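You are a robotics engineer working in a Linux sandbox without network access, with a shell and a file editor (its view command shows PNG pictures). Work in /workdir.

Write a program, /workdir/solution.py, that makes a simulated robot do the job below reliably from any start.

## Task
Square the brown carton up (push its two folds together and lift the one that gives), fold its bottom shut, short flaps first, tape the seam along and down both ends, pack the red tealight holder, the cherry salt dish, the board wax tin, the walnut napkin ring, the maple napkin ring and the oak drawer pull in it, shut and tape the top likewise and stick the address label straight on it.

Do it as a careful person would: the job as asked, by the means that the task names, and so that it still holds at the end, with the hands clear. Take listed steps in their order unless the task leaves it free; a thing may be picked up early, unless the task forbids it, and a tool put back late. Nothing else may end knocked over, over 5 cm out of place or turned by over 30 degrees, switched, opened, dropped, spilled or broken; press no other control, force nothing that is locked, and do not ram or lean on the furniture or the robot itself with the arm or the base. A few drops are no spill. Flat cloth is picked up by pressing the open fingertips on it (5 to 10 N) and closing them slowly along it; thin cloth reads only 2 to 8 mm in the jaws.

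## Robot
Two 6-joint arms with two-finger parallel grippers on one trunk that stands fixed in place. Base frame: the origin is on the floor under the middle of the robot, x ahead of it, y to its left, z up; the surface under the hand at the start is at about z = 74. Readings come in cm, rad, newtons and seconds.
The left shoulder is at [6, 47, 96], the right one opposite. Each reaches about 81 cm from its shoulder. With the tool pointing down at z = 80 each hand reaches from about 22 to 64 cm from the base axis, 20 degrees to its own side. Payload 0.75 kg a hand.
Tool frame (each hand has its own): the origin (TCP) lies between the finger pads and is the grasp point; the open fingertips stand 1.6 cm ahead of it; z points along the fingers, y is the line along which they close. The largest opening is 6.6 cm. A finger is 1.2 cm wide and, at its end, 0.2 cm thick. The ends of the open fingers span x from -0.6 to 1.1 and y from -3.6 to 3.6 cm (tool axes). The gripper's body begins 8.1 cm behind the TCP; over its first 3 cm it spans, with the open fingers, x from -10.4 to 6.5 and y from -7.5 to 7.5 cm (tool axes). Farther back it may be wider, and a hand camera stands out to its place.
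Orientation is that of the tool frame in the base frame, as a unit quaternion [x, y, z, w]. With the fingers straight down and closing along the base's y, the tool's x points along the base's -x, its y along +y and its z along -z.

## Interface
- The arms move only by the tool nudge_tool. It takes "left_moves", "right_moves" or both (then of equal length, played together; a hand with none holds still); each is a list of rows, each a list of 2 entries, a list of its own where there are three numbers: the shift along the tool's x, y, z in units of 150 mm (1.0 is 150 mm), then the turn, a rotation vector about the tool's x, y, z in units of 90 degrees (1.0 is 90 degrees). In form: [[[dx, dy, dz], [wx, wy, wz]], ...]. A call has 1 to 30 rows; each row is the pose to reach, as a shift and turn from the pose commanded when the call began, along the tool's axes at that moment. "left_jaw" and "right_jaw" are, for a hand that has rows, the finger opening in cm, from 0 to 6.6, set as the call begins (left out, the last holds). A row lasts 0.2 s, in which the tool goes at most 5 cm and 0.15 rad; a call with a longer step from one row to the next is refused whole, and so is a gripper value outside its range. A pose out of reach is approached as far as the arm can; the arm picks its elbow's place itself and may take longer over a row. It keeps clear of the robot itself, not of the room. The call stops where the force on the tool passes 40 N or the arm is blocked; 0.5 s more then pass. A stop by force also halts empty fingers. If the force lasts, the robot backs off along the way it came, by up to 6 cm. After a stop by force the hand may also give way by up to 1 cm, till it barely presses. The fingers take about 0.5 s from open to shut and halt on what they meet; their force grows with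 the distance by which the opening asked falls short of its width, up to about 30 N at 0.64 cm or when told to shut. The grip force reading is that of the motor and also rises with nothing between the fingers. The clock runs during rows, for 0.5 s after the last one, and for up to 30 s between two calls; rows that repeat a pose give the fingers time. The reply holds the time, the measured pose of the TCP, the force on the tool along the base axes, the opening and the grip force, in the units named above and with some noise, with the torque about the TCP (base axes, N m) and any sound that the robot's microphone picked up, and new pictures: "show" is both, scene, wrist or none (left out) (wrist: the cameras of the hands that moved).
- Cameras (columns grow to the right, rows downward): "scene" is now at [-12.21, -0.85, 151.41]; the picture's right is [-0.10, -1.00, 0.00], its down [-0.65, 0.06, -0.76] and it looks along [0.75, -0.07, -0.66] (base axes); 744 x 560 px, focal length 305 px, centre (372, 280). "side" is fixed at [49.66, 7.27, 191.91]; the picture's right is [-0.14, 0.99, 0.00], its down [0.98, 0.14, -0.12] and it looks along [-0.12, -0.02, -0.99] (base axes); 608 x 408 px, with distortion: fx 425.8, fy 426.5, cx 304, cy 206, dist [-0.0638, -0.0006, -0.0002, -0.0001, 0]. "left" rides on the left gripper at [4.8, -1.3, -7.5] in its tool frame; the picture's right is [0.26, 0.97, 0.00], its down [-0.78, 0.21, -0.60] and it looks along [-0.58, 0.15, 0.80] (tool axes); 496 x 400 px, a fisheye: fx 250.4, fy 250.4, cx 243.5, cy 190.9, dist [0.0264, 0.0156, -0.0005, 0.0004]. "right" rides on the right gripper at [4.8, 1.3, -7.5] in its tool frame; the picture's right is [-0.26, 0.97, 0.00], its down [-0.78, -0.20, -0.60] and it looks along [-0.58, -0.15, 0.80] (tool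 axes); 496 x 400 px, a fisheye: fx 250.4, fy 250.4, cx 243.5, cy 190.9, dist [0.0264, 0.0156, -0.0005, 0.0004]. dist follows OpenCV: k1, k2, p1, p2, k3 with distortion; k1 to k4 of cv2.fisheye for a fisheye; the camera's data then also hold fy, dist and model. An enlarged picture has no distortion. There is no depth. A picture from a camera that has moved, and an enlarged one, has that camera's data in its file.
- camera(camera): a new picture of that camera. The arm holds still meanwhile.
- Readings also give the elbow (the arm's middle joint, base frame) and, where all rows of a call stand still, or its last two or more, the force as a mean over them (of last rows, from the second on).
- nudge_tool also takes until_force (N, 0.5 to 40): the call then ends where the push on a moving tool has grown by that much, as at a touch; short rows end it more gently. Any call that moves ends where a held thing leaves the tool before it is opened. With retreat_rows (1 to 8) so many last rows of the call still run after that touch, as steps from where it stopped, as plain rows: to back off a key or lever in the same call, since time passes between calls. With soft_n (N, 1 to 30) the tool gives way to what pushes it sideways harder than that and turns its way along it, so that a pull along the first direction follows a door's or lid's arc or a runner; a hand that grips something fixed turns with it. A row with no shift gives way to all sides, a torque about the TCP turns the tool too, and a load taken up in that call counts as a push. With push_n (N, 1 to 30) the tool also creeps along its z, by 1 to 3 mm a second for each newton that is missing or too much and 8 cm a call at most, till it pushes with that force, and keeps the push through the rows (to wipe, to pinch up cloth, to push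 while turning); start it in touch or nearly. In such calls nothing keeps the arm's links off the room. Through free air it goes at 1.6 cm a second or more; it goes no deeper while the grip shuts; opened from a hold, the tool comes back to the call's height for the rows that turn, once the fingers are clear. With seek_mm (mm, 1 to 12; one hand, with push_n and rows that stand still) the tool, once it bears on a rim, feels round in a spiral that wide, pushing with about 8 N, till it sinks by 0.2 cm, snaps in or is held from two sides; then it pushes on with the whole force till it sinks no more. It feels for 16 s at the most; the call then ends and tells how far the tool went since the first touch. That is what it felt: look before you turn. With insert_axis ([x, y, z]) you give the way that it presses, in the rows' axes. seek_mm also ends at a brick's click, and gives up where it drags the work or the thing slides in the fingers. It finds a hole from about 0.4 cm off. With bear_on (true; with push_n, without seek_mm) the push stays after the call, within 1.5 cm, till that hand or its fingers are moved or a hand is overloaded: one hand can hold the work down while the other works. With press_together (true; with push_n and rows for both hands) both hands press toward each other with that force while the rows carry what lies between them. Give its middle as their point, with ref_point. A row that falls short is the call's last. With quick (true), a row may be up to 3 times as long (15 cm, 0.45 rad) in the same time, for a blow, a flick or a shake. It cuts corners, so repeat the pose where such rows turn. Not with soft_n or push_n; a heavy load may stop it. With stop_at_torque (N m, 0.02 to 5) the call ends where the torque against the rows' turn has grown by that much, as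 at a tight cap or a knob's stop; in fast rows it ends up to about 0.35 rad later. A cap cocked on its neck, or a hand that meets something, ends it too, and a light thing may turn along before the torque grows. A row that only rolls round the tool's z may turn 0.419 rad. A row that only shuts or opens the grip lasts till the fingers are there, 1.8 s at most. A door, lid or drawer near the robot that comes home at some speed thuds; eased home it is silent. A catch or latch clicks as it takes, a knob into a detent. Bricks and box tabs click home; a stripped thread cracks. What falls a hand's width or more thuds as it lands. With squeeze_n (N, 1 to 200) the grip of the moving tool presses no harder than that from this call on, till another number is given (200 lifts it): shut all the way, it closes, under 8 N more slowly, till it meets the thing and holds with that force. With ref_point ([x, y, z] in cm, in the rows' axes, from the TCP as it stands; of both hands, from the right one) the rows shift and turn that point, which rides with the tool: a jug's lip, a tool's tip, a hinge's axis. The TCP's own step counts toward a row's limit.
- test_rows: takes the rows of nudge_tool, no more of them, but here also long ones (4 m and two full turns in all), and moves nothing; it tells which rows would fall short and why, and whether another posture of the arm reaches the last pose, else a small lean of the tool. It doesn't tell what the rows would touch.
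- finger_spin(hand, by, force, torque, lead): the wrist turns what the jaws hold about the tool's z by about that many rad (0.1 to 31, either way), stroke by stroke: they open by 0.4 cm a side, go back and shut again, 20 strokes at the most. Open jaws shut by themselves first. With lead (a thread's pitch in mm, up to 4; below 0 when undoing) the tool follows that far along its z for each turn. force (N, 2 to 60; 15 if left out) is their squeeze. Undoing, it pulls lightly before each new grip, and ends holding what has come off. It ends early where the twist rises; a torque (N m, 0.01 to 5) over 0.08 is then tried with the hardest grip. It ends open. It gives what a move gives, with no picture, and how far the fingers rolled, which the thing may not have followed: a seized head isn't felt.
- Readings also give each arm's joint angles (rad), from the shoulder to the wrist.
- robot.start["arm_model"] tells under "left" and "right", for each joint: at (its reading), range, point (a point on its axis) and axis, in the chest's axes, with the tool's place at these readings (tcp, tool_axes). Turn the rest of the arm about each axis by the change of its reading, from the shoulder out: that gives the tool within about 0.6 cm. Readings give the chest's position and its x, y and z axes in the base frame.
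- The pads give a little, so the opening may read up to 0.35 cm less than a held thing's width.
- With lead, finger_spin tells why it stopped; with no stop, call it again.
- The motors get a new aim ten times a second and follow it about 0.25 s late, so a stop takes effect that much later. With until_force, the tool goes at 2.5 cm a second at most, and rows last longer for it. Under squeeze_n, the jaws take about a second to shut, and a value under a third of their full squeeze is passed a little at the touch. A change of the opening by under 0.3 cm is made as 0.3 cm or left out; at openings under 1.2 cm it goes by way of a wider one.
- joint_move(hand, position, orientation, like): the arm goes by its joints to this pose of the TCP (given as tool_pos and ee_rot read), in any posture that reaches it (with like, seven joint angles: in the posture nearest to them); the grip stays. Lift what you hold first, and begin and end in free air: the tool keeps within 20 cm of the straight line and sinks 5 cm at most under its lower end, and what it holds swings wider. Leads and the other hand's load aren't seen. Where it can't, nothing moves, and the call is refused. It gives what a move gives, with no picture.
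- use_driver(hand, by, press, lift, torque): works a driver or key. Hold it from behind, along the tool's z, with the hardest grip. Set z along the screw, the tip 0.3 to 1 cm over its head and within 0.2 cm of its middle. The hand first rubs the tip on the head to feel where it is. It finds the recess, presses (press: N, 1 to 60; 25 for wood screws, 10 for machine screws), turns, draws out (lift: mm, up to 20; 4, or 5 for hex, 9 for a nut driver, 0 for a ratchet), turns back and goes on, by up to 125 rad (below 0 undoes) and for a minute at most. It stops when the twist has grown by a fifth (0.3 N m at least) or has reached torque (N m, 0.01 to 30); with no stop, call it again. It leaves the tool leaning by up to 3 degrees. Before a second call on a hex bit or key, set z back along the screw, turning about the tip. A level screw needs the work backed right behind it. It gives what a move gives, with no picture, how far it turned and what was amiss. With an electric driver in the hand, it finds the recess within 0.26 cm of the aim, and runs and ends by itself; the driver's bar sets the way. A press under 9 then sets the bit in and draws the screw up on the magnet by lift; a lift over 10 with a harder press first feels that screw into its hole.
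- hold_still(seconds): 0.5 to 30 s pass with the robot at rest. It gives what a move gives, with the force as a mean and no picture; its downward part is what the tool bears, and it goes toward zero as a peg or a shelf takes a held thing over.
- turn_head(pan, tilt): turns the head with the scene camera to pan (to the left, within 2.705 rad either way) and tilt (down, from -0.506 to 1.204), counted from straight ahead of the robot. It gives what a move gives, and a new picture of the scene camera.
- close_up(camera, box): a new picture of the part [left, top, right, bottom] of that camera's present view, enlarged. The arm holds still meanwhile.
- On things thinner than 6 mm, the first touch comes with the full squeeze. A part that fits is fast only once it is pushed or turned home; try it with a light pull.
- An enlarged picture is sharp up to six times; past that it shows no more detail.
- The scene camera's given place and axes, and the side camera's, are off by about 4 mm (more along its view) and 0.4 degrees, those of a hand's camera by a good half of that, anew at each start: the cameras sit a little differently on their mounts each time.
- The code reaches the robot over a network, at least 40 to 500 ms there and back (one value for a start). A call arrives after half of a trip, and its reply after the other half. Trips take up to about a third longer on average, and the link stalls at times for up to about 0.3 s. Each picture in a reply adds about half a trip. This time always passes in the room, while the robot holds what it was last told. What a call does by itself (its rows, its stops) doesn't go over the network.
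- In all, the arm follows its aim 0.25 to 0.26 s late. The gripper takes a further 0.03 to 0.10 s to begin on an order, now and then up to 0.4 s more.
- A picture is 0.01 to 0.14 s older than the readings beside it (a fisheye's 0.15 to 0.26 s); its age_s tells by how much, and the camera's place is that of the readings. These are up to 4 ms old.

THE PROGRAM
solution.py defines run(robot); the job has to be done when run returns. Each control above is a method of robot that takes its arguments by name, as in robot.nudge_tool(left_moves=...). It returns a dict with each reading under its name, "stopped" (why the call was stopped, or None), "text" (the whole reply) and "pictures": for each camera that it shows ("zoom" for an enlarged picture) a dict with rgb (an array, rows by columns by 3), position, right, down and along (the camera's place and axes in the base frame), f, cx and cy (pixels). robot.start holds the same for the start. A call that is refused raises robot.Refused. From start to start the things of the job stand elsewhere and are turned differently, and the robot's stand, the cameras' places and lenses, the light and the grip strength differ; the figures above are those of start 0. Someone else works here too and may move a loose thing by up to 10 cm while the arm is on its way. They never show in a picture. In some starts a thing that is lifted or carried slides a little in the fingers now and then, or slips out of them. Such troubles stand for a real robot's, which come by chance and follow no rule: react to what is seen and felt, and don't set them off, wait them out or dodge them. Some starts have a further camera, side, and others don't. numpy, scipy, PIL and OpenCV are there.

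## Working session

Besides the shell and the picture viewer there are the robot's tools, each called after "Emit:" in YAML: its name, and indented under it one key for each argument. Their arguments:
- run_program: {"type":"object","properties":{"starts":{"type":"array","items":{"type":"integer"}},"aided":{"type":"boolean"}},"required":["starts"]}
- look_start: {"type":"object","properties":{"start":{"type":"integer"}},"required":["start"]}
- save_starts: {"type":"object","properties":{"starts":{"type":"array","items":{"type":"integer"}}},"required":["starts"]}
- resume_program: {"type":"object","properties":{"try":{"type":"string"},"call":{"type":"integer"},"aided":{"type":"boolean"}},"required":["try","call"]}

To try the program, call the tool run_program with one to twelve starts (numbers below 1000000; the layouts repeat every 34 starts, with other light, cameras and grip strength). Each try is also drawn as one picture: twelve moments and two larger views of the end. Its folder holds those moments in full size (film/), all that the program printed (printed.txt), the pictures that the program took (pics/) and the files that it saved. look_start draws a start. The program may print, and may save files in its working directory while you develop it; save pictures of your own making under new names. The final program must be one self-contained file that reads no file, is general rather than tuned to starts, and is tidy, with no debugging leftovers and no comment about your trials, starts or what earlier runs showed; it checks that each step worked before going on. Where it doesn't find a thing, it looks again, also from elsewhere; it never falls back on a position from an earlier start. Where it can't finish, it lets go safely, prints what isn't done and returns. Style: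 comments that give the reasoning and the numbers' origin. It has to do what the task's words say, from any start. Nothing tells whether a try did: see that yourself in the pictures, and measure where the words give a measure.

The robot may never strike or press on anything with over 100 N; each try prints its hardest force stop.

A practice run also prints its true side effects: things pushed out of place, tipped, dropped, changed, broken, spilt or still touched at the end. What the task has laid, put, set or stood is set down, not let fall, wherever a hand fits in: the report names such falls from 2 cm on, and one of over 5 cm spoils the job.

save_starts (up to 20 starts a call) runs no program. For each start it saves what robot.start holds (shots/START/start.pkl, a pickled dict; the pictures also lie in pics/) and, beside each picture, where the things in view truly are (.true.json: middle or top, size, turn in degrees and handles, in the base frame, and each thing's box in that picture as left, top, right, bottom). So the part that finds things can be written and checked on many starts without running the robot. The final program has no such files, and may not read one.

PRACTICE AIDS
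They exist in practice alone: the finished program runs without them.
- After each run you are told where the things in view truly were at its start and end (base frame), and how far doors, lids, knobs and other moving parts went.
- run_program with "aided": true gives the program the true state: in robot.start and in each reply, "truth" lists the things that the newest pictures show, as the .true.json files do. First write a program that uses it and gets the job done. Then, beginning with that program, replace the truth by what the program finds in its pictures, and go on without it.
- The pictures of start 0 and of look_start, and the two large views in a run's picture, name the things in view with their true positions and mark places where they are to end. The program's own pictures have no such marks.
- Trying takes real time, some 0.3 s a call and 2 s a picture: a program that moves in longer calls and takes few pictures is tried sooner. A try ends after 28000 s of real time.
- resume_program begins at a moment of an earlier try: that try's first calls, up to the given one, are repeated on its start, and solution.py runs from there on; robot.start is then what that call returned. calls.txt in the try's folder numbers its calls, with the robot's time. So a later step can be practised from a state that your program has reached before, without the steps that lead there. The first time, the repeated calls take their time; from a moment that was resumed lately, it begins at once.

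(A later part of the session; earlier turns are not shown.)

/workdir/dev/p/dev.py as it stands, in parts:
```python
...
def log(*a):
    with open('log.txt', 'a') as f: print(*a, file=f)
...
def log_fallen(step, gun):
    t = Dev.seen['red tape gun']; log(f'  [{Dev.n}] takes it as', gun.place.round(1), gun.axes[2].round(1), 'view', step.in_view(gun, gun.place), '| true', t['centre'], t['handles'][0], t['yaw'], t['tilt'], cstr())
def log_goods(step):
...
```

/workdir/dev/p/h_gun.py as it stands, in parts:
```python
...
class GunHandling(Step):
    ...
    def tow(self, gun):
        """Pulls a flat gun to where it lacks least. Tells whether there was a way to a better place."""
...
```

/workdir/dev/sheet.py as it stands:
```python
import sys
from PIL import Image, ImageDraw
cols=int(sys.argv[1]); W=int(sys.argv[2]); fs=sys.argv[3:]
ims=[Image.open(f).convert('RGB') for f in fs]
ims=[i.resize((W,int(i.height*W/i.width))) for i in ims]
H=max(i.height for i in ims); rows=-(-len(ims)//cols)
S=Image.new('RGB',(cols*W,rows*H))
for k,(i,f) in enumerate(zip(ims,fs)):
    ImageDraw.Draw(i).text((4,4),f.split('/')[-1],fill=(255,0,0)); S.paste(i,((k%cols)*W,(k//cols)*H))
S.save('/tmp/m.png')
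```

```bash
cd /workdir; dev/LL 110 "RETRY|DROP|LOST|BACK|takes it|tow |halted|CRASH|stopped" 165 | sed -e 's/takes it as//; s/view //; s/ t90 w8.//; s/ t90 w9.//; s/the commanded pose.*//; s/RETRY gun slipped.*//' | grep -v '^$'
```

```text
#### runs/110_start2
DROP 0.97
  [206]  [ 52.8 -19.9 131.9] [0. 0. 1.] False | true [41.2, -23.9, 107.8] [37.0, -21.5, 116.1] -29.0 91 C 36.1,-0.4,13.1 y-31
  tow [  0 -12   0] 0.0 -0.0 0.0 {'lean': 30, 'aside': 0}
  [208] stopped: stopped in row 7 (right hand): the force on the tool passed its limit at 45 N (the readings are from after the stop); 
  halted 208
  [216]  [ 52.8 -19.8 131.5] [0. 0. 1.] False | true [56.0, -21.8, 76.9] [63.5, -27.6, 76.9] 132.0 0 C 36.7,-0.5,13.1 y-31
  tow [  0 -12   0] 0.0 -0.1 0.0 {'lean': 30, 'aside': 0}
  [218] stopped: stopped in row 6 (right hand): the force on the tool passed its limit at 45 N (the readings are from after the stop); 
  halted 218
  [226]  [ 52.9 -19.8 131.5] [0. 0. 1.] False | true [56.0, -21.8, 76.9] [63.5, -27.6, 76.9] 132.0 0 C 37.5,-1.0,13.1 y-31
  tow [  0 -12   0] 0.0 -0.1 0.0 {'lean': 55, 'aside': 0}
  [228] stopped: stopped in row 6 (right hand): the force on the tool passed its limit at 42 N (the readings are from after the stop); 
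  halted 228
  [236]  [ 52.7 -19.8 131.9] [0. 0. 1.] False | true [56.0, -21.8, 76.9] [63.5, -27.6, 76.9] 132.0 0 C 38.2,0.9,13.1 y-30
  tow [ 0 -8 15] 0.0 1.0 0.0 end
  [245]  [ 53.  -27.5 147.9] [0. 0. 1.] True | true [56.7, -28.5, 76.9] [65.5, -32.1, 76.9] 148.0 0 C 38.2,0.9,13.1 y-30
BACK 259 C 38.2,0.9,13.1 y-30
DROP 2.1
  [290]  [ 61.9 -11.8 105.2] [0. 0. 1.] False | true [63.9, -14.9, 76.9] [68.2, -23.4, 76.9] 106.0 0 C 34.5,-0.3,13.1 y-36
  tow [ -4 -12   0] 0.0 0.9 0.0 end
  [299]  [ 58.1 -23.9 105.2] [0. 0. 1.] True | true [60.2, -27.0, 76.9] [64.3, -35.6, 76.9] 105.0 0 C 34.5,-0.3,13.1 y-36
BACK 312 C 34.5,-0.3,13.1 y-36
DROP 4.38
  [343]  [ 70.4 -14.7 308.5] [ 0.4 -0.9  0. ] True | true [70.4, -19.4, 79.4] [75.8, -27.1, 77.7] 120.0 66 C 31.9,1.7,13.1 y-29
  [349]  [ 66.6 -16.8 115.5] [0. 0. 1.] True | true [69.2, -19.5, 76.9] [74.8, -27.2, 76.9] 116.0 0 C 31.9,1.7,13.1 y-29
  tow [ -8   0 -15] 0.0 1.0 -5.7 {'lean': 30, 'aside': 0}
  [362]  [ 66.6 -17.7 112.9] [0. 0. 1.] True | true [69.0, -20.5, 76.9] [74.3, -28.4, 76.9] 113.0 0 C 31.9,1.7,13.1 y-29
  tow [ -8   0 -15] 0.0 1.0 -1.3 {'lean': 30, 'aside': 0}
RETRY [367] the fingers missed the tape gun ['slide_home', 'recover', 'tow', 'take']
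  [375]  [ 66.6 -18.1 112.4] [0. 0. 1.] True | true [69.0, -20.9, 76.9] [74.2, -28.9, 76.9] 113.0 0 C 31.9,1.7,13.1 y-29
  tow [ -8   0 -15] 0.0 1.0 -1.3 {'lean': 30, 'aside': 0}
RETRY [380] the fingers missed the tape gun ['slide_home', 'recover', 'tow', 'take']
LOST 380
#### runs/110_start7
RETRY [145] the tape gun doesn't sit right in the fingers ['g', 'seal', 'run', 'lay_strip', 'measure_gun']
DROP 1.9
  [236]  [ 59.6 -16.3 125. ] [0. 0. 1.] False | true [61.8, -19.3, 76.9] [68.6, -25.9, 76.9] 125.0 0 C 31.0,2.0,13.1 y-21
  tow [ -4  -4 -15] 0.0 1.0 -3.0 {'lean': 30, 'aside': 0}
  [249]  [ 59.9 -17.4 113.5] [0. 0. 1.] True | true [61.7, -20.9, 76.9] [67.0, -28.8, 76.9] 113.0 0 C 31.0,2.0,13.1 y-21
  tow [-4 -4  0] 0.0 1.0 0.0 {'lean': 30, 'aside': 0}
RETRY [254] the fingers missed the tape gun ['slide_home', 'recover', 'tow', 'take']
  [262]  [ 60.  -18.5 105.9] [0. 0. 1.] True | true [61.4, -22.3, 76.9] [65.6, -30.8, 76.9] 106.0 0 C 31.0,2.0,13.1 y-21
BACK 275 C 31.0,2.0,13.1 y-21
DROP 0.57
  [300]  [ 67.7 -22.8 319.4] [ 0.4 -0.9  0. ] True | true [41.6, -22.8, 101.2] [36.0, -20.8, 108.7] -24.0 84 C 36.1,-2.2,13.1 y-29
  [306]  [ 62.9 -26.8   9.2] [ 0.4 -0.9  0. ] True | true [66.7, -29.6, 78.9] [75.9, -28.3, 77.2] -172.0 90 C 36.1,-2.2,13.1 y-29
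  [312]  [ 62.2 -22.4 142. ] [0. 0. 1.] False | true [65.1, -24.4, 76.9] [73.6, -28.8, 76.9] 142.0 0 C 36.1,-2.2,13.1 y-29
  tow [-8 -8 15] 0.0 0.1 -8.9 {'lean': 30, 'aside': 0}
  [321]  [ 57.6 -27.4 177.9] [0. 0. 1.] True | true [60.7, -27.0, 76.9] [70.2, -25.7, 76.9] 178.0 0 C 32.7,-2.3,13.1 y-39
  tow [-4  0  0] 0.0 0.2 -6.3 {'lean': 55, 'aside': 0}
  [330]  [ 54.1 -27.6 181.6] [0. 0. 1.] True | true [57.1, -27.1, 76.9] [66.4, -25.2, 76.9] -179.0 0 C 31.0,-1.4,13.1 y-47
BACK 344 C 31.0,-1.4,13.1 y-47
DROP 3.08
  [369]  [ 64.7 -11.9 314.8] [ 0.4 -0.9  0. ] True | true [64.9, -17.2, 78.9] [71.3, -24.0, 77.2] 133.0 90 C 31.6,0.8,13.1 y-34
  [375]  [ 63.1 -15.8 329.2] [ 0.4 -0.9  0. ] True | true [64.5, -20.8, 78.9] [72.4, -25.7, 77.2] 148.0 90 C 31.6,0.8,13.1 y-34
  [381]  [ 59.5 -33.6 170.9] [ 0.  0. -1.] True | true [62.2, -35.2, 76.7] [71.1, -38.4, 76.1] 171.0 176 C 31.6,0.8,13.1 y-34
  tow [ -8   0 -30] 0.0 -0.9 0.0 end
  [390]  [ 53.5 -31.6 136.6] [ 0.  0. -1.] True | true [54.7, -35.2, 76.8] [60.3, -42.9, 76.5] 136.0 178 C 31.6,0.8,13.1 y-34
  tow [-4  8  0] 0.0 1.0 0.0 {'lean': 30, 'aside': -40}
  [399]  [ 49.7 -23.6 138.5] [ 0.  0. -1.] True | true [51.1, -27.0, 76.7] [57.0, -34.5, 76.1] 138.0 176 C 31.6,0.8,13.1 y-34
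  [412]  [ 47.9 -27.6 349.9] [0. 0. 1.] True | true [43.8, -28.4, 76.9] [34.3, -28.4, 76.9] -10.0 0 C 31.6,0.8,13.1 y-34
BACK 414 C 31.6,0.8,13.1 y-34
DROP 3.7
  [439]  [ 68.8 -16.3 108.8] [0. 0. 1.] True | true [70.4, -20.1, 76.9] [74.9, -28.4, 76.9] 108.0 0 C 32.5,-0.2,13.1 y-32
  [446]  [ 68.8 -16.3 108.6] [0. 0. 1.] True | true [70.4, -20.1, 76.9] [74.9, -28.4, 76.9] 108.0 0 C 32.5,-0.2,13.1 y-32
RETRY [446] the fallen tape gun is out of reach ['slide_home', 'recover']
  [453]  [ 68.7 -16.3 108.8] [0. 0. 1.] True | true [70.4, -20.1, 76.9] [74.9, -28.4, 76.9] 108.0 0 C 32.5,-0.2,13.1 y-32
RETRY [453] the fallen tape gun is out of reach ['slide_home', 'recover']
LOST 453
#### runs/110_start13
DROP 0.33
BACK 196 C 36.2,-0.7,13.1 y-31
DROP 2.22
  [215]  [ 52.9 -29.6 190.2] [ 0.  0. -1.] True | true [56.6, -29.8, 76.7] [66.1, -30.0, 76.1] -171.0 176 C 31.3,2.8,13.1 y-44
  tow [-8 -8  0] 0.0 0.3 -2.2 {'lean': 30, 'aside': 40}
  [224]  [ 45.8 -38.4 187.1] [ 0.  0. -1.] True | true [49.4, -38.8, 76.7] [58.9, -39.5, 76.1] -174.0 176 C 31.3,2.8,13.1 y-44
  [237]  [ 47.3 -26.5 353.8] [0. 0. 1.] True | true [43.8, -26.9, 76.9] [34.3, -27.6, 76.9] -6.0 0 C 31.3,2.8,13.1 y-44
BACK 239 C 31.3,2.8,13.1 y-44
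DROP 3.44
  [264]  [ 66.4 -34.5 203. ] [ 0.  0. -1.] True | true [54.5, -12.4, 105.0] [52.7, -12.4, 114.3] 72.0 96 C 31.6,2.1,13.1 y-27
  [271]  [ 66.9 -35.  201.8] [ 0.  0. -1.] True | true [54.5, -12.4, 105.0] [52.7, -12.4, 114.3] 72.0 96 C 31.6,2.1,13.1 y-27
RETRY [271] the fallen tape gun is out of reach ['slide_home', 'recover']
  [278]  [ 67.3 -35.7 200.2] [ 0.  0. -1.] True | true [54.5, -12.4, 105.0] [52.7, -12.4, 114.3] 72.0 96 C 31.6,2.1,13.1 y-27
RETRY [278] the fallen tape gun is out of reach ['slide_home', 'recover']
LOST 278
#### runs/110_start15
DROP 0.32
BACK 203 C 36.3,-1.2,13.1 y-30
DROP 1.78
  [222]  [ 57.6 -17.6 126.6] [0. 0. 1.] False | true [60.6, -19.7, 76.9] [67.6, -26.2, 76.9] 127.0 0 C 31.4,2.2,13.1 y-46
  tow [  0   0 -30] 0.0 -0.1 -0.5 {'lean': 30, 'aside': 0}
  [235]  [ 58.  -18.9 118.4] [0. 0. 1.] True | true [60.6, -21.5, 76.9] [66.6, -28.9, 76.9] 118.0 0 C 31.1,2.3,13.1 y-45
BACK 248 C 31.1,2.3,13.1 y-45
DROP 0.1
  [280]  [ 37.7 -16.  338.2] [0. 0. 1.] True | true [34.1, -15.2, 76.9] [24.8, -13.2, 76.9] -22.0 0 C 37.7,3.1,13.1 y-23
RETRY [298] the tape gun can't be seen ['slide_home', 'spot']
RETRY [309] the tape gun can't be seen ['slide_home', 'spot']
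BACK 310 C 37.7,3.1,13.1 y-23
RETRY [323] the tape gun can't be seen ['make_ready', 'spot']
#### runs/110_start19
DROP 0.02
  [189]  [ 34.5 -19.3 318.2] [0. 0. 1.] True | true [30.9, -17.9, 76.9] [22.8, -12.9, 76.9] -42.0 0 C 34.2,1.2,13.1 y-29
  tow [ 0 -4  0] 0.0 1.0 -1.5 {'lean': 30, 'aside': 0}
  [202]  [ 35.7 -17.2 324.6] [0. 0. 1.] True | true [32.0, -16.2, 76.9] [23.4, -12.0, 76.9] -36.0 0 C 34.2,1.2,13.1 y-29
BACK 218 C 34.2,1.2,13.1 y-29
DROP 2.87
  [242]  [ 56.4 -27.2 201.2] [ 0.  0. -1.] True | true [59.7, -27.3, 76.7] [69.1, -25.8, 76.1] -160.0 176 C 32.7,-0.5,13.1 y-33
  tow [-16   0   0] 0.0 1.0 0.0 {'lean': 30, 'aside': 40}
  [251]  [ 40.4 -27.  203.9] [ 0.  0. -1.] True | true [43.7, -26.8, 76.7] [53.0, -24.8, 76.1] -157.0 176 C 32.7,-0.5,13.1 y-33
  [264]  [ 53.8 -36.7 355.6] [0. 0. 1.] True | true [49.8, -37.8, 76.9] [40.3, -38.8, 76.9] -4.0 0 C 32.7,-0.5,13.1 y-33
BACK 266 C 32.7,-0.5,13.1 y-33
DROP 2.34
  [290]  [ 69.5 -30.5 179.4] [ 0.  0. -1.] True | true [53.1, -15.9, 110.4] [51.2, -15.0, 119.6] 5.0 92 C 33.9,-1.1,13.1 y-36
  tow [-24  -8   0] 0.0 1.0 -12.5 {'lean': 30, 'aside': -40}
  [300]  [ 46.4 -39.2 176. ] [ 0.  0. -1.] True | true [49.4, -40.8, 76.7] [58.5, -43.3, 76.1] 175.0 176 C 33.9,-1.1,13.1 y-36
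  [313]  [ 53.9 -36.7 355.9] [0. 0. 1.] True | true [49.9, -37.8, 76.9] [40.5, -38.9, 76.9] -4.0 0 C 33.8,-1.1,13.1 y-36
BACK 315 C 33.8,-1.1,13.1 y-36
DROP 1.29
  [339]  [ 66.4 -39.7 167.5] [ 0.  0. -1.] True | true [44.8, -22.3, 108.8] [41.2, -20.5, 117.4] -21.0 93 C 36.2,-2.4,13.1 y-32
  tow [-20   0   0] 0.0 0.6 0.0 {'lean': 30, 'aside': -40}
  [348]  [ 46.5 -44.4 139.1] [ 0.  0. -1.] True | true [48.0, -47.7, 76.7] [54.0, -55.1, 76.2] 139.0 176 C 36.2,-2.4,13.1 y-32
  tow [ 0  4 30] 0.0 1.0 -2.6 {'lean': 30, 'aside': -40}
  [357]  [ 46.8 -44.5 145.5] [ 0.  0. -1.] True | true [48.7, -47.5, 76.7] [55.4, -54.3, 76.1] 145.0 176 C 36.2,-2.4,13.1 y-32
  tow [ 0  0 15] 0.0 1.0 -2.5 {'lean': 30, 'aside': -40}
  [366]  [ 47.3 -44.  154.1] [ 0.  0. -1.] True | true [49.5, -46.8, 76.7] [57.1, -52.4, 76.1] 154.0 176 C 36.2,-2.4,13.1 y-32
  tow [ 0  0 15] 0.0 1.0 -1.8 {'lean': 30, 'aside': -40}
  [375]  [ 47.8 -43.1 172. ] [ 0.  0. -1.] True | true [50.8, -44.9, 76.7] [59.7, -48.1, 76.1] 171.0 176 C 36.2,-2.4,13.1 y-32
  [388]  [ 54.  -36.7  -3.6] [0. 0. 1.] True | true [50.0, -37.9, 76.9] [40.5, -39.0, 76.9] -4.0 0 C 36.2,-2.4,13.1 y-32
BACK 390 C 36.2,-2.4,13.1 y-32
#### runs/110_start20
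DROP 1.94
  [202]  [ 56.7 -16.9 123.8] [0. 0. 1.] False | true [59.3, -19.6, 76.9] [65.9, -26.5, 76.9] 124.0 0 C 31.1,1.4,13.1 y-29
  tow [  0   0 -15] 0.0 -0.0 0.0 {'lean': 30, 'aside': 0}
  [215]  [ 56.8 -18.2 112.5] [0. 0. 1.] True | true [58.9, -21.4, 76.9] [64.1, -29.4, 76.9] 113.0 0 C 31.1,1.5,13.1 y-29
BACK 228 C 31.1,1.5,13.1 y-29
DROP 0.44
  [261]  [ 36.8 -16.5 194.5] [0. 0. 1.] False | true [40.0, -14.9, 76.9] [48.6, -10.9, 76.9] -166.0 0 C 35.8,2.2,13.1 y-22
  tow [ 4 -4  0] 0.0 0.7 0.0 end
  [270]  [ 40.8 -20.6 193.6] [0. 0. 1.] True | true [44.0, -19.0, 76.9] [52.7, -15.2, 76.9] -167.0 0 C 35.8,2.2,13.1 y-22
RETRY [288] the tape gun can't be seen ['slide_home', 'spot']
RETRY [299] the tape gun can't be seen ['slide_home', 'spot']
BACK 300 C 35.8,2.2,13.1 y-22
RETRY [313] the tape gun can't be seen ['make_ready', 'spot']
#### runs/110_start25
DROP 1.56
  [198]  [ 41.2 -41.5 217.4] [ 0.  0. -1.] True | true [44.6, -39.5, 76.7] [53.2, -35.5, 76.1] -145.0 176 C 32.0,3.2,13.1 y-43
  [211]  [ 47.2 -28.6 344.9] [0. 0. 1.] True | true [43.2, -27.8, 76.9] [33.7, -27.1, 76.9] -15.0 0 C 32.1,3.1,13.1 y-43
BACK 213 C 32.1,3.1,13.1 y-43
DROP 3.05
  [238]  [ 68.3 -10.8 106.6] [0. 0. 1.] True | true [70.0, -13.0, 76.9] [74.5, -21.4, 76.9] 108.0 0 C 31.8,2.0,13.1 y-31
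  [245]  [ 68.3 -10.8 106.8] [0. 0. 1.] True | true [70.0, -13.0, 76.9] [74.5, -21.4, 76.9] 108.0 0 C 31.8,2.0,13.1 y-31
RETRY [245] the fallen tape gun is out of reach ['slide_home', 'recover']
  [252]  [ 68.3 -10.8 106.6] [0. 0. 1.] True | true [70.0, -13.0, 76.9] [74.5, -21.4, 76.9] 108.0 0 C 31.8,2.0,13.1 y-31
RETRY [252] the fallen tape gun is out of reach ['slide_home', 'recover']
LOST 252
#### runs/110_start26
DROP 1.84
  [216]  [ 54.4 -36.3 192. ] [ 0.  0. -1.] False | true [57.4, -36.6, 76.8] [66.9, -36.4, 76.5] -168.0 178 C 30.5,-0.7,10.0 y-62 t71 w89
  tow [-12  -4  15] 0.0 1.0 -0.2 {'lean': 30, 'aside': 40}
  [225]  [ 44.8 -40.7 199.9] [ 0.  0. -1.] True | true [47.8, -40.6, 76.8] [57.2, -39.0, 76.6] -160.0 179 C 29.9,-0.6,12.8 y-62 t71 w89
  tow [ 0  0 15] 1.0 1.0 0.0 {'lean': 30, 'aside': 0}
  [234]  [ 45.8 -40.7 216.4] [ 0.  0. -1.] False | true [48.5, -39.6, 76.7] [57.2, -35.7, 76.1] -145.0 176 C 30.4,-0.7,10.0 y-62 t71 w89
  tow [ -8   0 -15] 0.0 0.6 -0.6 {'lean': 30, 'aside': 0}
  [253]  [ 46.4 -40.  225.8] [ 0.  0. -1.] False | true [48.9, -38.4, 76.7] [56.8, -33.1, 76.1] -136.0 176 C 29.9,-0.6,12.7 y-63 t71 w89
  tow [-16  20 -15] 0.0 -0.1 -0.6 end
RETRY [268] the fallen tape gun can't be seen ['slide_home', 'recover', 'find_fallen']
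RETRY [275] the left hand can't reach [ 41. -19. 100.] ['regain', 'see_carton', 'looks', 'arc', 'posture']
LOST 275
#### runs/110_start27
DROP 1.5
  [200]  [ 69.5 -24.9 153.9] [0. 0. 1.] True | true [47.1, -19.1, 109.2] [43.9, -18.4, 118.1] 9.0 97 C 35.3,-0.4,13.1 y-40
  tow [-16  -4  15] 0.0 0.4 -16.8 {'lean': 55, 'aside': 0}
  [213]  [ 69.6 -24.9 153.8] [0. 0. 1.] True | true [73.0, -25.4, 76.9] [82.1, -28.0, 76.9] 154.0 0 C 35.3,-0.4,13.1 y-40
  tow [ -8   0 -60] 0.0 1.0 -16.8 {'lean': 30, 'aside': 0}
  [222]  [ 69.2 -26.2 131. ] [0. 0. 1.] True | true [72.1, -28.0, 76.9] [79.6, -33.9, 76.9] 131.0 0 C 35.3,-0.4,13.1 y-40
  tow [ -8   0 -30] 0.0 1.0 -4.8 {'lean': 30, 'aside': 0}
RETRY [227] the fingers missed the tape gun ['slide_home', 'recover', 'tow', 'take']
  [235]  [ 69.9 -26.5 123.6] [0. 0. 1.] True | true [72.5, -28.7, 76.9] [79.2, -35.5, 76.9] 124.0 0 C 35.3,-0.4,13.1 y-40
  tow [ -8   0 -30] 0.0 0.5 -5.5 {'lean': 55, 'aside': 0}
RETRY [240] the fingers missed the tape gun ['slide_home', 'recover', 'tow', 'take']
LOST 240
#### runs/110_start32
DROP 1.46
  [206]  [ 51.3 -31.  172.8] [ 0.  0. -1.] True | true [54.3, -32.9, 76.7] [63.3, -35.9, 76.1] 172.0 174 C 33.5,1.1,13.1 y-42
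  tow [ -4   0 -15] 0.0 1.0 -0.1 {'lean': 30, 'aside': -40}
  [219]  [ 52.8 -30.6 180.5] [ 0.  0. -1.] True | true [56.0, -31.9, 76.7] [65.3, -33.7, 76.1] 180.0 176 C 33.5,1.1,13.1 y-42
  tow [ -8   4 -15] 0.0 0.3 -0.6 {'lean': 30, 'aside': -40}
RETRY [224] the fingers missed the tape gun ['slide_home', 'recover', 'tow', 'take']
  [232]  [ 54.4 -29.1 187.2] [ 0.  0. -1.] True | true [57.8, -30.0, 76.9] [67.3, -30.4, 76.9] -172.0 180 C 33.5,1.1,13.1 y-42
  tow [-12   0   0] 0.0 1.0 -1.2 end
  [241]  [ 43.2 -29.5 187.8] [ 0.  0. -1.] True | true [46.8, -30.4, 76.7] [56.2, -31.1, 76.1] -173.0 176 C 33.5,1.1,13.1 y-42
  [254]  [ 53.  -20.8  -0.1] [0. 0. 1.] True | true [49.2, -22.2, 76.9] [39.8, -23.8, 76.9] 0.0 0 C 33.5,1.1,13.1 y-42
BACK 256 C 33.5,1.1,13.1 y-42
DROP 4.05
  [288]  [ 66.1 -10.3 117. ] [0. 0. 1.] True | true [68.4, -13.7, 76.9] [74.2, -21.3, 76.9] 117.0 0 C 33.0,0.4,13.1 y-30
  tow [ -8  -8 -15] 0.0 -0.1 -0.5 end
  [301]  [ 66.1 -10.4 115.9] [0. 0. 1.] True | true [68.4, -13.8, 76.9] [74.0, -21.5, 76.9] 116.0 0 C 33.0,0.4,13.1 y-30
  tow [ -8  -8 -15] 0.0 0.1 -0.3 end
RETRY [306] the fingers missed the tape gun ['slide_home', 'recover', 'tow', 'take']
  [314]  [ 66.  -10.3 116.2] [0. 0. 1.] True | true [68.3, -13.7, 76.9] [73.9, -21.4, 76.9] 116.0 0 C 33.0,0.4,13.1 y-30
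  tow [ -8  -8 -15] 0.0 0.1 -0.2 end
RETRY [319] the fingers missed the tape gun ['slide_home', 'recover', 'tow', 'take']
LOST 319
```

```bash
cd /workdir; sed -n '/DROP 0.1$/,$p' runs/110_start15/log.txt | grep -v "^\[" | cut -c1-150 | head -22; sed -n '/DROP 0.44$/,$p' runs/110_start20/log.txt | grep -E "spot|fallen" | cut -c1-150 | head -14; dev/LL 110 "tow |gun gripped" 150 | grep -A1 "tow " | grep -v "^--" | paste - - | sed -e 's/ C .*//; s/gun gripped: r//; s/  */ /g' | cut -c1-130; ls runs/110_start15/pics | grep -E "^(28|29).*png"; ls runs/110_start20/pics | grep -E "^(27|28).*png"
```

```text
DROP 0.1
RETRY gun slipped 273
  [277] seen 37.4,2.9,-23.4,90.0 [90 90 90 90] fit 0.52 | C 37.7,3.1,13.1 y-23 t90 w89 b l92 rnan fnan b90
  fallen [ 37.8 -15.8 338.4] 0.27
  fallen [ 38.  -16.  278.8] 0.15
  fallen [ 37.7 -16.  338.2] 0.29
  fallen [ 38.  -16.  278.9] 0.16
  [280] takes it as [ 37.7 -16.  338.2] [0. 0. 1.] view True | true [34.1, -15.2, 76.9] [24.8, -13.2, 76.9] -22.0 0 C 37.7,3.1,13.1 y-23 t90 w89
  spot tape gun 3.0 [ 37.7 -16.  338.5] 0.31
  spot tape gun 12.0 [ 37.7 -15.9 338.4] 0.32
  spot tape gun 26.0 [ 37.7 -15.9 338.4] 0.32
  spot tape gun 12.0 [ 37.7 -16.2 338.9] 0.16
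  [291] seen 37.3,2.9,-23.5,90.0 [90 90 90 90] fit 0.51 | C 37.7,3.1,13.1 y-23 t90 w89 b l92 rnan fnan b90
  spot tape gun 3.0 [ 37.7 -16.  338.5] 0.31
  spot tape gun 12.0 [ 37.7 -16.  338.2] 0.33
  spot tape gun 26.0 [ 37.7 -15.9 338.4] 0.33
  spot tape gun 12.0 [ 37.7 -16.2 338.9] 0.15
RETRY [298] the tape gun can't be seen ['slide_home', 'spot']
C 37.7,3.1,13.1 y-23 t90 w89 b l92 rnan fnan b90
  [302] seen 37.4,2.9,-23.2,90.0 [90 90 90 90] fit 0.51 | C 37.7,3.1,13.1 y-23 t90 w89 b l92 rnan fnan b90
  spot tape gun 3.0 [ 37.7 -16.  338.5] 0.32
  spot tape gun 12.0 [ 37.7 -15.9 338.4] 0.33
  fallen [ 36.8 -16.5 194.5] 0.25
  fallen [ 37.1 -16.6 135.2] 0.19
  fallen [ 36.8 -16.5 194.5] 0.21
  fallen [ 37.  -16.7 135. ] 0.18
  fallen [ 40.8 -20.6 193.6] 0.3
  fallen [ 41.  -20.7 134.1] 0.19
  fallen [ 40.8 -20.5 193.5] 0.29
  fallen [ 41.1 -20.7 134. ] 0.19
  spot tape gun 3.0 [ 40.8 -20.5 193.6] 0.33
  spot tape gun 12.0 [ 40.8 -20.5 193.5] 0.34
  spot tape gun 26.0 [ 40.8 -20.5 193.5] 0.33
  spot tape gun 12.0 [ 41.  -20.8 194. ] 0.00
  spot tape gun 3.0 [ 40.8 -20.5 193.6] 0.34
  spot tape gun 12.0 [ 40.8 -20.5 193.5] 0.34
 tow [ 0 -12 0] 0.0 -0.0 0.0 {'lean': 30, 'aside': 0}	 tow [ 0 -12 0] 0.0 -0.1 0.0 {'lean': 30, 'aside': 0}
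 tow [ 0 -12 0] 0.0 -0.1 0.0 {'lean': 55, 'aside': 0}	 tow [ 0 -8 15] 0.0 1.0 0.0 end
 [239] lag -0.1,0.4,-0.1 w 2.21 |
 [293] lag -0.1,-0.1,-0.5 w 2.2 |
 [352] lag 0.7,0.7,3.0 w 0.0 |
 [365] lag 0.8,0.5,3.2 w 0.0 |
 [378] lag 0.8,0.2,3.4 w 0.0 |
 [239] lag 0.2,0.3,0.7 w 0.0 |
 [252] lag 0.1,0.2,0.2 w 0.0 |
 [315] lag 0.1,0.3,0.3 w 2.41 |
 [324] lag -0.0,0.2,0.1 w 2.38 |
 [384] lag 0.2,-0.1,0.3 w 2.18 |
 [393] lag -0.1,0.1,0.1 w 2.41 |
 [218] lag -0.0,-0.1,-0.1 w 2.39 |
 [225] lag 0.1,0.5,0.5 w 0.0 |
 [192] lag -0.0,-0.2,-0.1 w 0.0 |
 [245] lag -0.0,-0.1,-0.1 w 2.41 |
 [293] lag -0.2,0.0,0.0 w 2.41 |
 [342] lag 0.1,0.3,0.1 w 1.98 |
 [351] lag -0.0,0.1,-0.0 w 2.41 |
 [360] lag -0.1,0.1,-0.1 w 2.41 |
 [369] lag -0.0,0.1,-0.0 w 2.41 |
 [205] lag 0.0,0.8,1.0 w 0.0 |
 [264] lag 0.0,-0.1,-0.1 w 2.18 |
 [219] lag -0.0,-0.1,0.1 w 2.4 |
 [228] lag -0.1,-0.0,0.3 w 2.4 |
 [237] lag -0.2,-0.1,-0.2 w 0.0 |
 [256] lag -0.0,-0.0,0.0 w 2.18 |
 [203] lag 1.2,1.2,4.7 w 0.0 |
 [216] lag 0.0,0.1,-0.0 w 2.39 |
 [225] lag 0.3,0.9,1.9 w 0.0 |
 [238] lag 1.5,-0.2,3.5 w 0.0 |
 [209] lag -0.1,0.1,-0.0 w 0.0 |
 [222] lag -0.0,0.0,-0.0 w 0.0 |
 [235] lag -0.2,0.1,-0.3 w 2.18 |
 [291] lag 0.3,0.2,0.4 w 3.77 |
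 [304] lag 0.3,0.2,0.5 w 3.74 |
 [317] lag 0.4,0.1,0.4 w 3.71 |
280_zoom.png
281_zoom.png
284_zoom.png
293_zoom.png
294_zoom.png
270_zoom.png
276_zoom.png
277_zoom.png
279_zoom.png
289_zoom.png
```

```bash
cd /workdir; python3 dev/sheet.py 3 420 runs/110_start15/pics/281_zoom.png runs/110_start20/pics/276_zoom.png runs/110_start7/pics/236_zoom.png runs/110_start27/pics/213_zoom.png runs/110_start32/pics/206_zoom.png runs/110_start13/pics/264_zoom.png; sed -n 268,302p dev/p/c_things.py; sed -n 315,365p dev/p/c_things.py
```

```text
def silhouette(view, points):
    """Strokes round the outline of a convex thing."""
    hull = cv2.convexHull(view.project(points).astype(np.float32), returnPoints=False).ravel()
    return outline(points[hull], 0.8)


class Thing:
    """A rigid thing on the table, known by its outline, some marks on it and its tint.

    All points are in the thing's own frame, with z from its foot. A tint is the log of the
    colour less that of the table's wood, as (red - green, blue - green, green).
    """

    enough = 0.4  # the merit from which it counts as seen; stray edges give up to 0.25

    def __init__(self, name, solid, marks, spots, tint, bulk, period=0, foot=0.0):
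        self.name, self.solid, self.marks = name, solid, marks
        self.spots, self.tint = np.array(spots, float), vec(*tint)
        self.bulk = bulk      # rounded boxes that contain it: x from, to, y from, to, rounding, top
        self.period = period  # the turn after which it looks the same; 0 if it is round
        self.foot = foot      # height of what it stands on, over the table
        self.place = None     # x, y, yaw where it was last seen

    def at(self, points, place=None):
        place = self.place if place is None else place
        return placed(np.asarray(points, float), *place) + self.foot * Z

    def own(self, points, place):
        return (points - self.at(NONE, place)) @ about_z(rad(place[2]))

    def points(self, place=None):
        marks = self.marks.reshape(-1, 3)
        return self.at(marks if self.solid is None else np.concatenate([self.solid, marks]), place)

    def strokes(self, view, place):
        marks = self.at(self.marks, place)
        if self.solid is None:
            return marks
        return np.concatenate([silhouette(view, self.at(self.solid, place)), marks])

    def likeness(self, view, points):
        """How well the tint fits, from 0 to 1. Light and shade count less than hue."""
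        off = (sample(view.tints(), view.project(points)) - self.tint) / vec(0.11, 0.11, 0.45)
        return np.exp(-0.5 * np.sum(off ** 2, axis=-1)).mean(axis=-1)

    def find(self, edges, near, reach):
        """Its best place within reach (x, y) of a point, and its merit there, from 0 to 1."""
        view, shifts = edges.view, level_grid(*reach, 0.7)
        blur = round(0.3 * view.scale(vec(*near[:2], TABLE)))
        leads = []
        for yaw in np.arange(0, self.period, 5) if self.period else [0]:
            place = (*near[:2], yaw)
            likeness = self.likeness(view, self.at(self.spots, place) + shifts[:, None])
            likely = np.argsort(likeness)[-max(300, np.sum(likeness > 0.7)):]
            scores = edges.sweep(self.strokes(view, place), shifts[likely], blur) * likeness[likely]
            leads += [(scores[i], *(near[:2] + shifts[likely[i], :2]), yaw)
                      for i in np.argsort(scores)[-3:]]
        found = [self.traced(edges, lead[1:]) for lead in sorted(leads)[-3:]]
        return max(((place, fit * np.sqrt(self.likeness(view, self.at(self.spots, place))))
                    for place, fit in found), key=lambda pair: pair[1])

    def traced(self, edges, place, stages=((3, 0.4), (1, 0.1))):
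        """The nearby place that suits the edges best, by stages of (blur, step), and its fit."""
        for blur, step in stages:
            own = self.own(self.strokes(edges.view, place), place)
            place, _ = climb(lambda at: edges.agreement(self.at(own, at), blur).mean(), place,
                             [step, step, 5 * step * bool(self.period)], 3)
        return place, edges.agreement(self.at(own, place)).mean()


BOARD = 1.2  # the goods wait on a board this thick
NO_STROKES = np.zeros((0, 2, 3))


def ring_of_spots(radius, z):
    return circle(z * Z, radius, count=10).mean(axis=1)


class Ware(Thing):
    """One of the goods, made of convex parts on an upright axis.

    After a fall it may rest upside down or on its side, that is, tilted about its y.
    """

    def __init__(self, name, parts, radii, tint, period=0, side=90, under=None):Traceback (most recent call last):
  File "/workdir/dev/sheet.py", line 4, in <module>
    ims=[Image.open(f).convert('RGB') for f in fs]
         ~~~~~~~~~~^^^
    fp = builtins.open(filename, "rb")
FileNotFoundError: [Errno 2] No such file or directory: 'runs/110_start7/pics/236_zoom.png'
```

View /tmp/m.png

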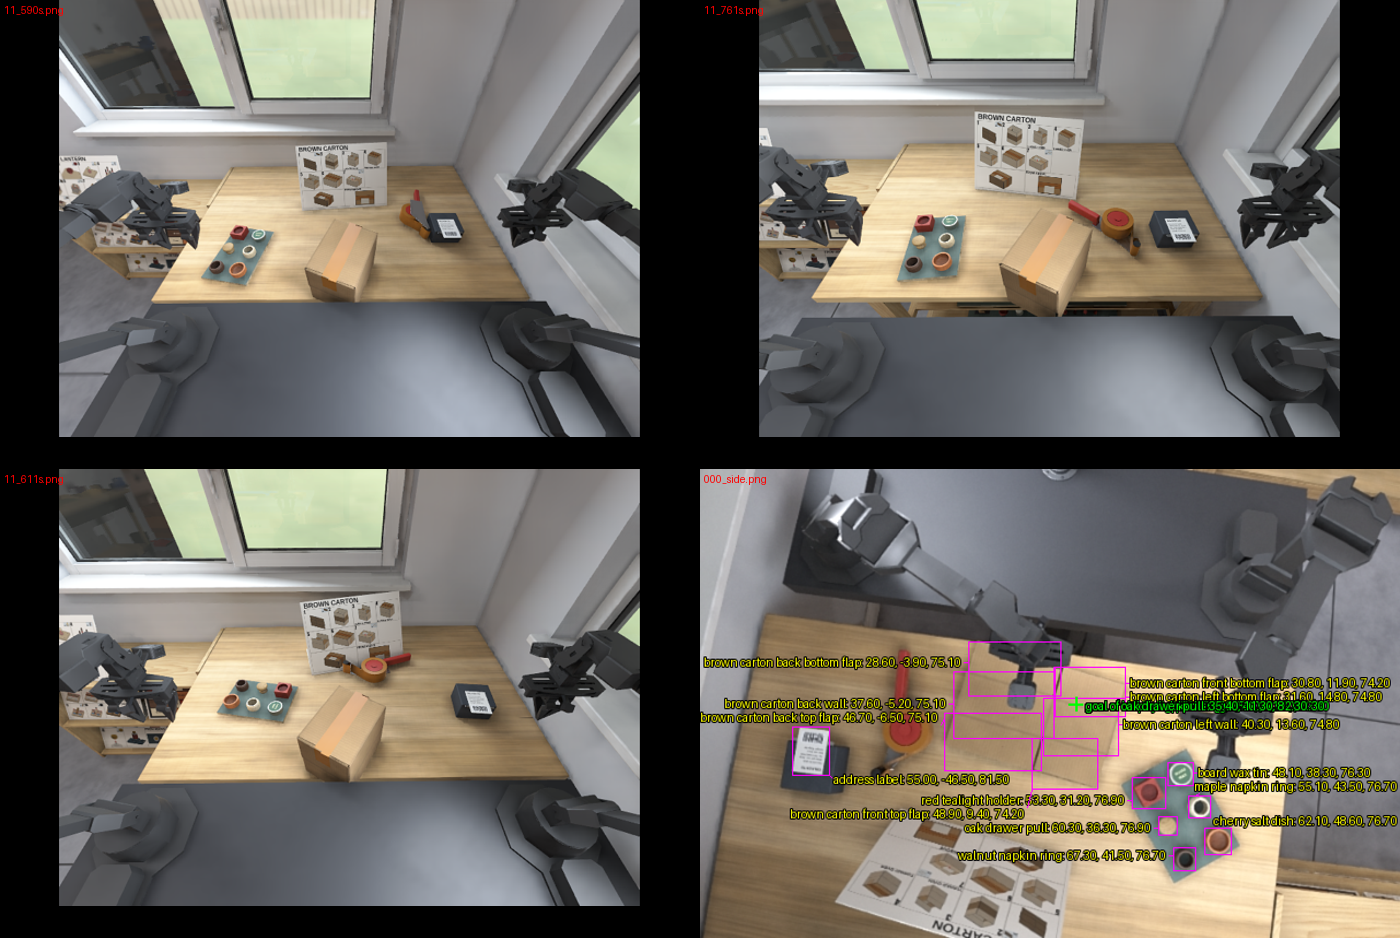

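```bash
cd /workdir; f(){ ls runs/110_start$1/pics/*zoom.png | awk -F/ -v n=$2 '{k=substr($NF,1,3)+0; if(k<=n) last=$0} END{print last}'; }; python3 dev/sheet.py 3 400 $(f 15 281) $(f 20 276) $(f 7 236) $(f 27 213) $(f 32 206) $(f 13 264)
```

```text
(no output)
```

View /tmp/m.png

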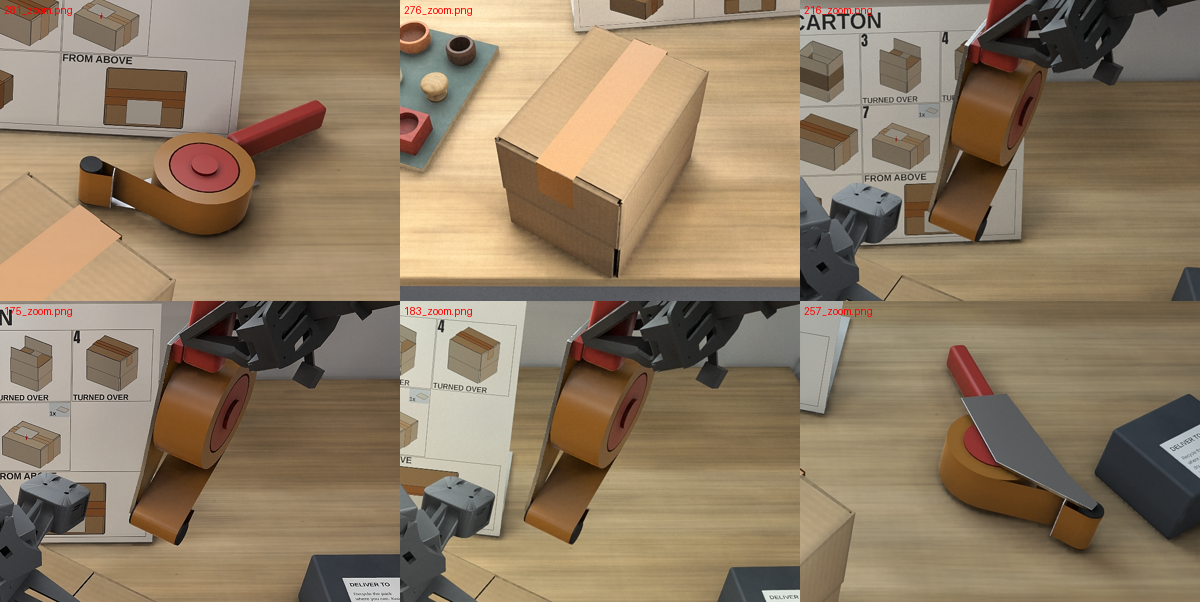

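```bash
cd /workdir; python3 dev/sheet.py 4 330 $(ls runs/110_start15/pics/*zoom.png | tail -4) $(ls runs/110_start20/pics/*zoom.png | tail -4); grep -h "spot tape gun 3.0" runs/1[01][049]_*/log.txt | awk '{print $NF}' | sort -n | awk '{a[NR]=$1} END{print NR, a[1],a[5],a[10],a[20],a[int(NR/10)],a[int(NR/2)],a[NR]}'
```

```text
326 0.08 0.31 0.34 0.51 0.55 0.83 0.90
```

View /tmp/m.png

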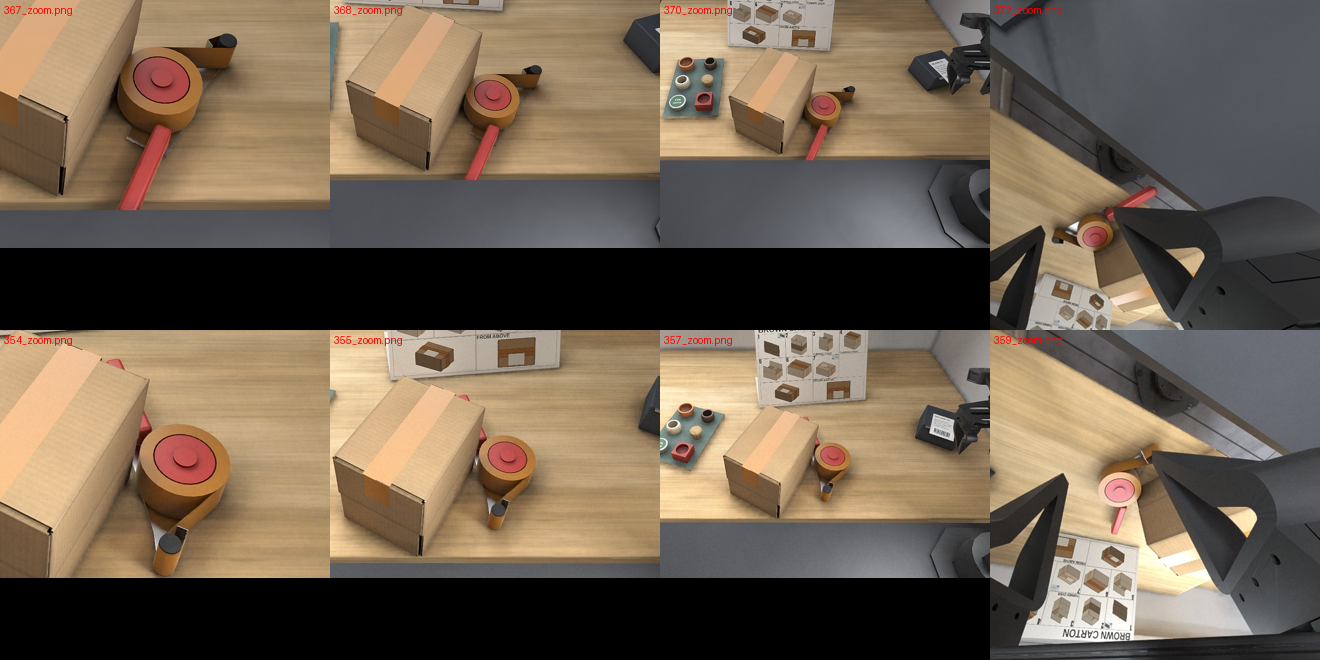

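```bash
cd /workdir/dev; cat > g3.py <<'EOF'
import re,glob,sys,numpy as np
def hd(a): return np.array([np.cos(np.radians(a)),np.sin(np.radians(a))])
def wrap(a): return (a+180)%360-180
for f in sorted(glob.glob(f'/workdir/runs/{sys.argv[1]}_*/log.txt')):
    est=None
    for l in open(f):
        if 'takes it as' in l:
            v=[np.array(x.replace(',',' ').split(),float) for x in re.findall(r'\[([^\]]*)\]',l)[1:]]; est,up,c=v[0],v[1][2],v[2]; yaw=float(l.split(']')[-1].split()[0]); tow=None
        elif l.startswith('  tow') and 'lean' in l: tow=eval(l[l.index('{'):]); first=l.split(']')[1].split()[1]
        elif 'gun gripped' in l and est is not None and tow:
            r=est[:2]+10.6*hd(est[2])-6*up*hd(est[2]+90); t=c[:2]+14.1*hd(yaw)-5.1*up*hd(yaw+90)
            ahead=est[2]-37*up; d=np.array([6,-47])-r; off=np.clip(wrap(np.degrees(np.arctan2(d[1],d[0]))+tow['aside']-ahead),-45,45); o=ahead+off
            e=t-r if c[2]<80 else np.array([np.nan]*2)
            print(f.split('/')[-2][9:],f'up {up:.0f} lean {tow["lean"]} side {off*up:.0f} reach {np.linalg.norm(d):.0f} room {first} true-est out {e@hd(o):.1f} across {e@hd(o+90)*up:.1f}',l.split('r lag')[1].split('|')[0]); tow=None
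EOF
python3 g3.py 110 | sort -k3,3 -k7,7n
```

```text
13 up -1 lean 30 side -7 reach 39 room 0.3 true-est out -0.2 across 0.2  -0.0,-0.1,-0.1 w 2.39 
19 up -1 lean 30 side 5 reach 44 room 1.0 true-est out 0.5 across 0.2  -0.0,-0.1,-0.1 w 2.41 
26 up -1 lean 30 side 5 reach 39 room 1.0 true-est out 0.5 across 0.3  -0.0,-0.1,0.1 w 2.4 
7 up -1 lean 30 side 6 reach 40 room 1.0 true-est out 0.6 across -0.5  -0.1,0.1,0.1 w 2.41 
19 up -1 lean 30 side 26 reach 29 room 1.0 true-est out 0.3 across -0.5  -0.0,0.1,-0.0 w 2.41 
19 up -1 lean 30 side 35 reach 29 room 1.0 true-est out 0.3 across -0.4  -0.1,0.1,-0.1 w 2.41 
19 up -1 lean 30 side 45 reach 29 room 1.0 true-est out 0.2 across -0.7  -0.0,0.1,-0.0 w 2.41 
19 up -1 lean 30 side 45 reach 49 room 0.6 true-est out nan across nan  0.1,0.3,0.1 w 1.98 
19 up -1 lean 30 side 45 reach 54 room 1.0 true-est out nan across nan  -0.2,0.0,0.0 w 2.41 
26 up -1 lean 30 side 45 reach 31 room 1.0 true-est out 0.6 across -0.1  -0.1,-0.0,0.3 w 2.4 
26 up -1 lean 30 side 45 reach 35 room 0.6 true-est out 0.9 across 0.4  -0.2,-0.1,-0.2 w 0.0 
32 up -1 lean 30 side 45 reach 36 room 1.0 true-est out 0.3 across -0.5  -0.1,0.1,-0.0 w 0.0 
32 up -1 lean 30 side 45 reach 38 room 0.3 true-est out 0.3 across -0.4  -0.0,0.0,-0.0 w 0.0 
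19 up 1 lean 30 side -45 reach 36 room 1.0 true-est out 0.5 across -0.2  -0.0,-0.2,-0.1 w 0.0 
15 up 1 lean 30 side 45 reach 65 room -0.1 true-est out 0.0 across -0.2  0.1,0.5,0.5 w 0.0 
2 up 1 lean 30 side 45 reach 74 room 1.0 true-est out 0.0 across -0.1  0.8,0.2,3.4 w 0.0 
2 up 1 lean 30 side 45 reach 75 room 1.0 true-est out -0.0 across -0.2  0.7,0.7,3.0 w 0.0 
2 up 1 lean 30 side 45 reach 75 room 1.0 true-est out -0.0 across -0.2  0.8,0.5,3.2 w 0.0 
20 up 1 lean 30 side 45 reach 65 room -0.0 true-est out -0.1 across 0.3  0.0,0.8,1.0 w 0.0 
27 up 1 lean 30 side 45 reach 65 room 1.0 true-est out 0.2 across -0.1  0.0,0.1,-0.0 w 2.39 
27 up 1 lean 30 side 45 reach 69 room 1.0 true-est out 0.2 across -0.1  0.3,0.9,1.9 w 0.0 
27 up 1 lean 55 side 45 reach 65 room 0.4 true-est out nan across nan  1.2,1.2,4.7 w 0.0 
27 up 1 lean 55 side 45 reach 71 room 0.5 true-est out 0.3 across 0.0  1.5,-0.2,3.5 w 0.0 
7 up 1 lean 30 side 45 reach 63 room 0.1 true-est out 0.1 across 0.7  0.1,0.3,0.3 w 2.41 
7 up 1 lean 30 side 45 reach 68 room 1.0 true-est out -0.1 across 0.8  0.2,0.3,0.7 w 0.0 
7 up 1 lean 30 side 45 reach 69 room 1.0 true-est out -0.4 across 0.6  0.1,0.2,0.2 w 0.0 
7 up 1 lean 55 side 45 reach 49 room 0.2 true-est out 0.5 across 0.3  -0.0,0.2,0.1 w 2.38 
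```

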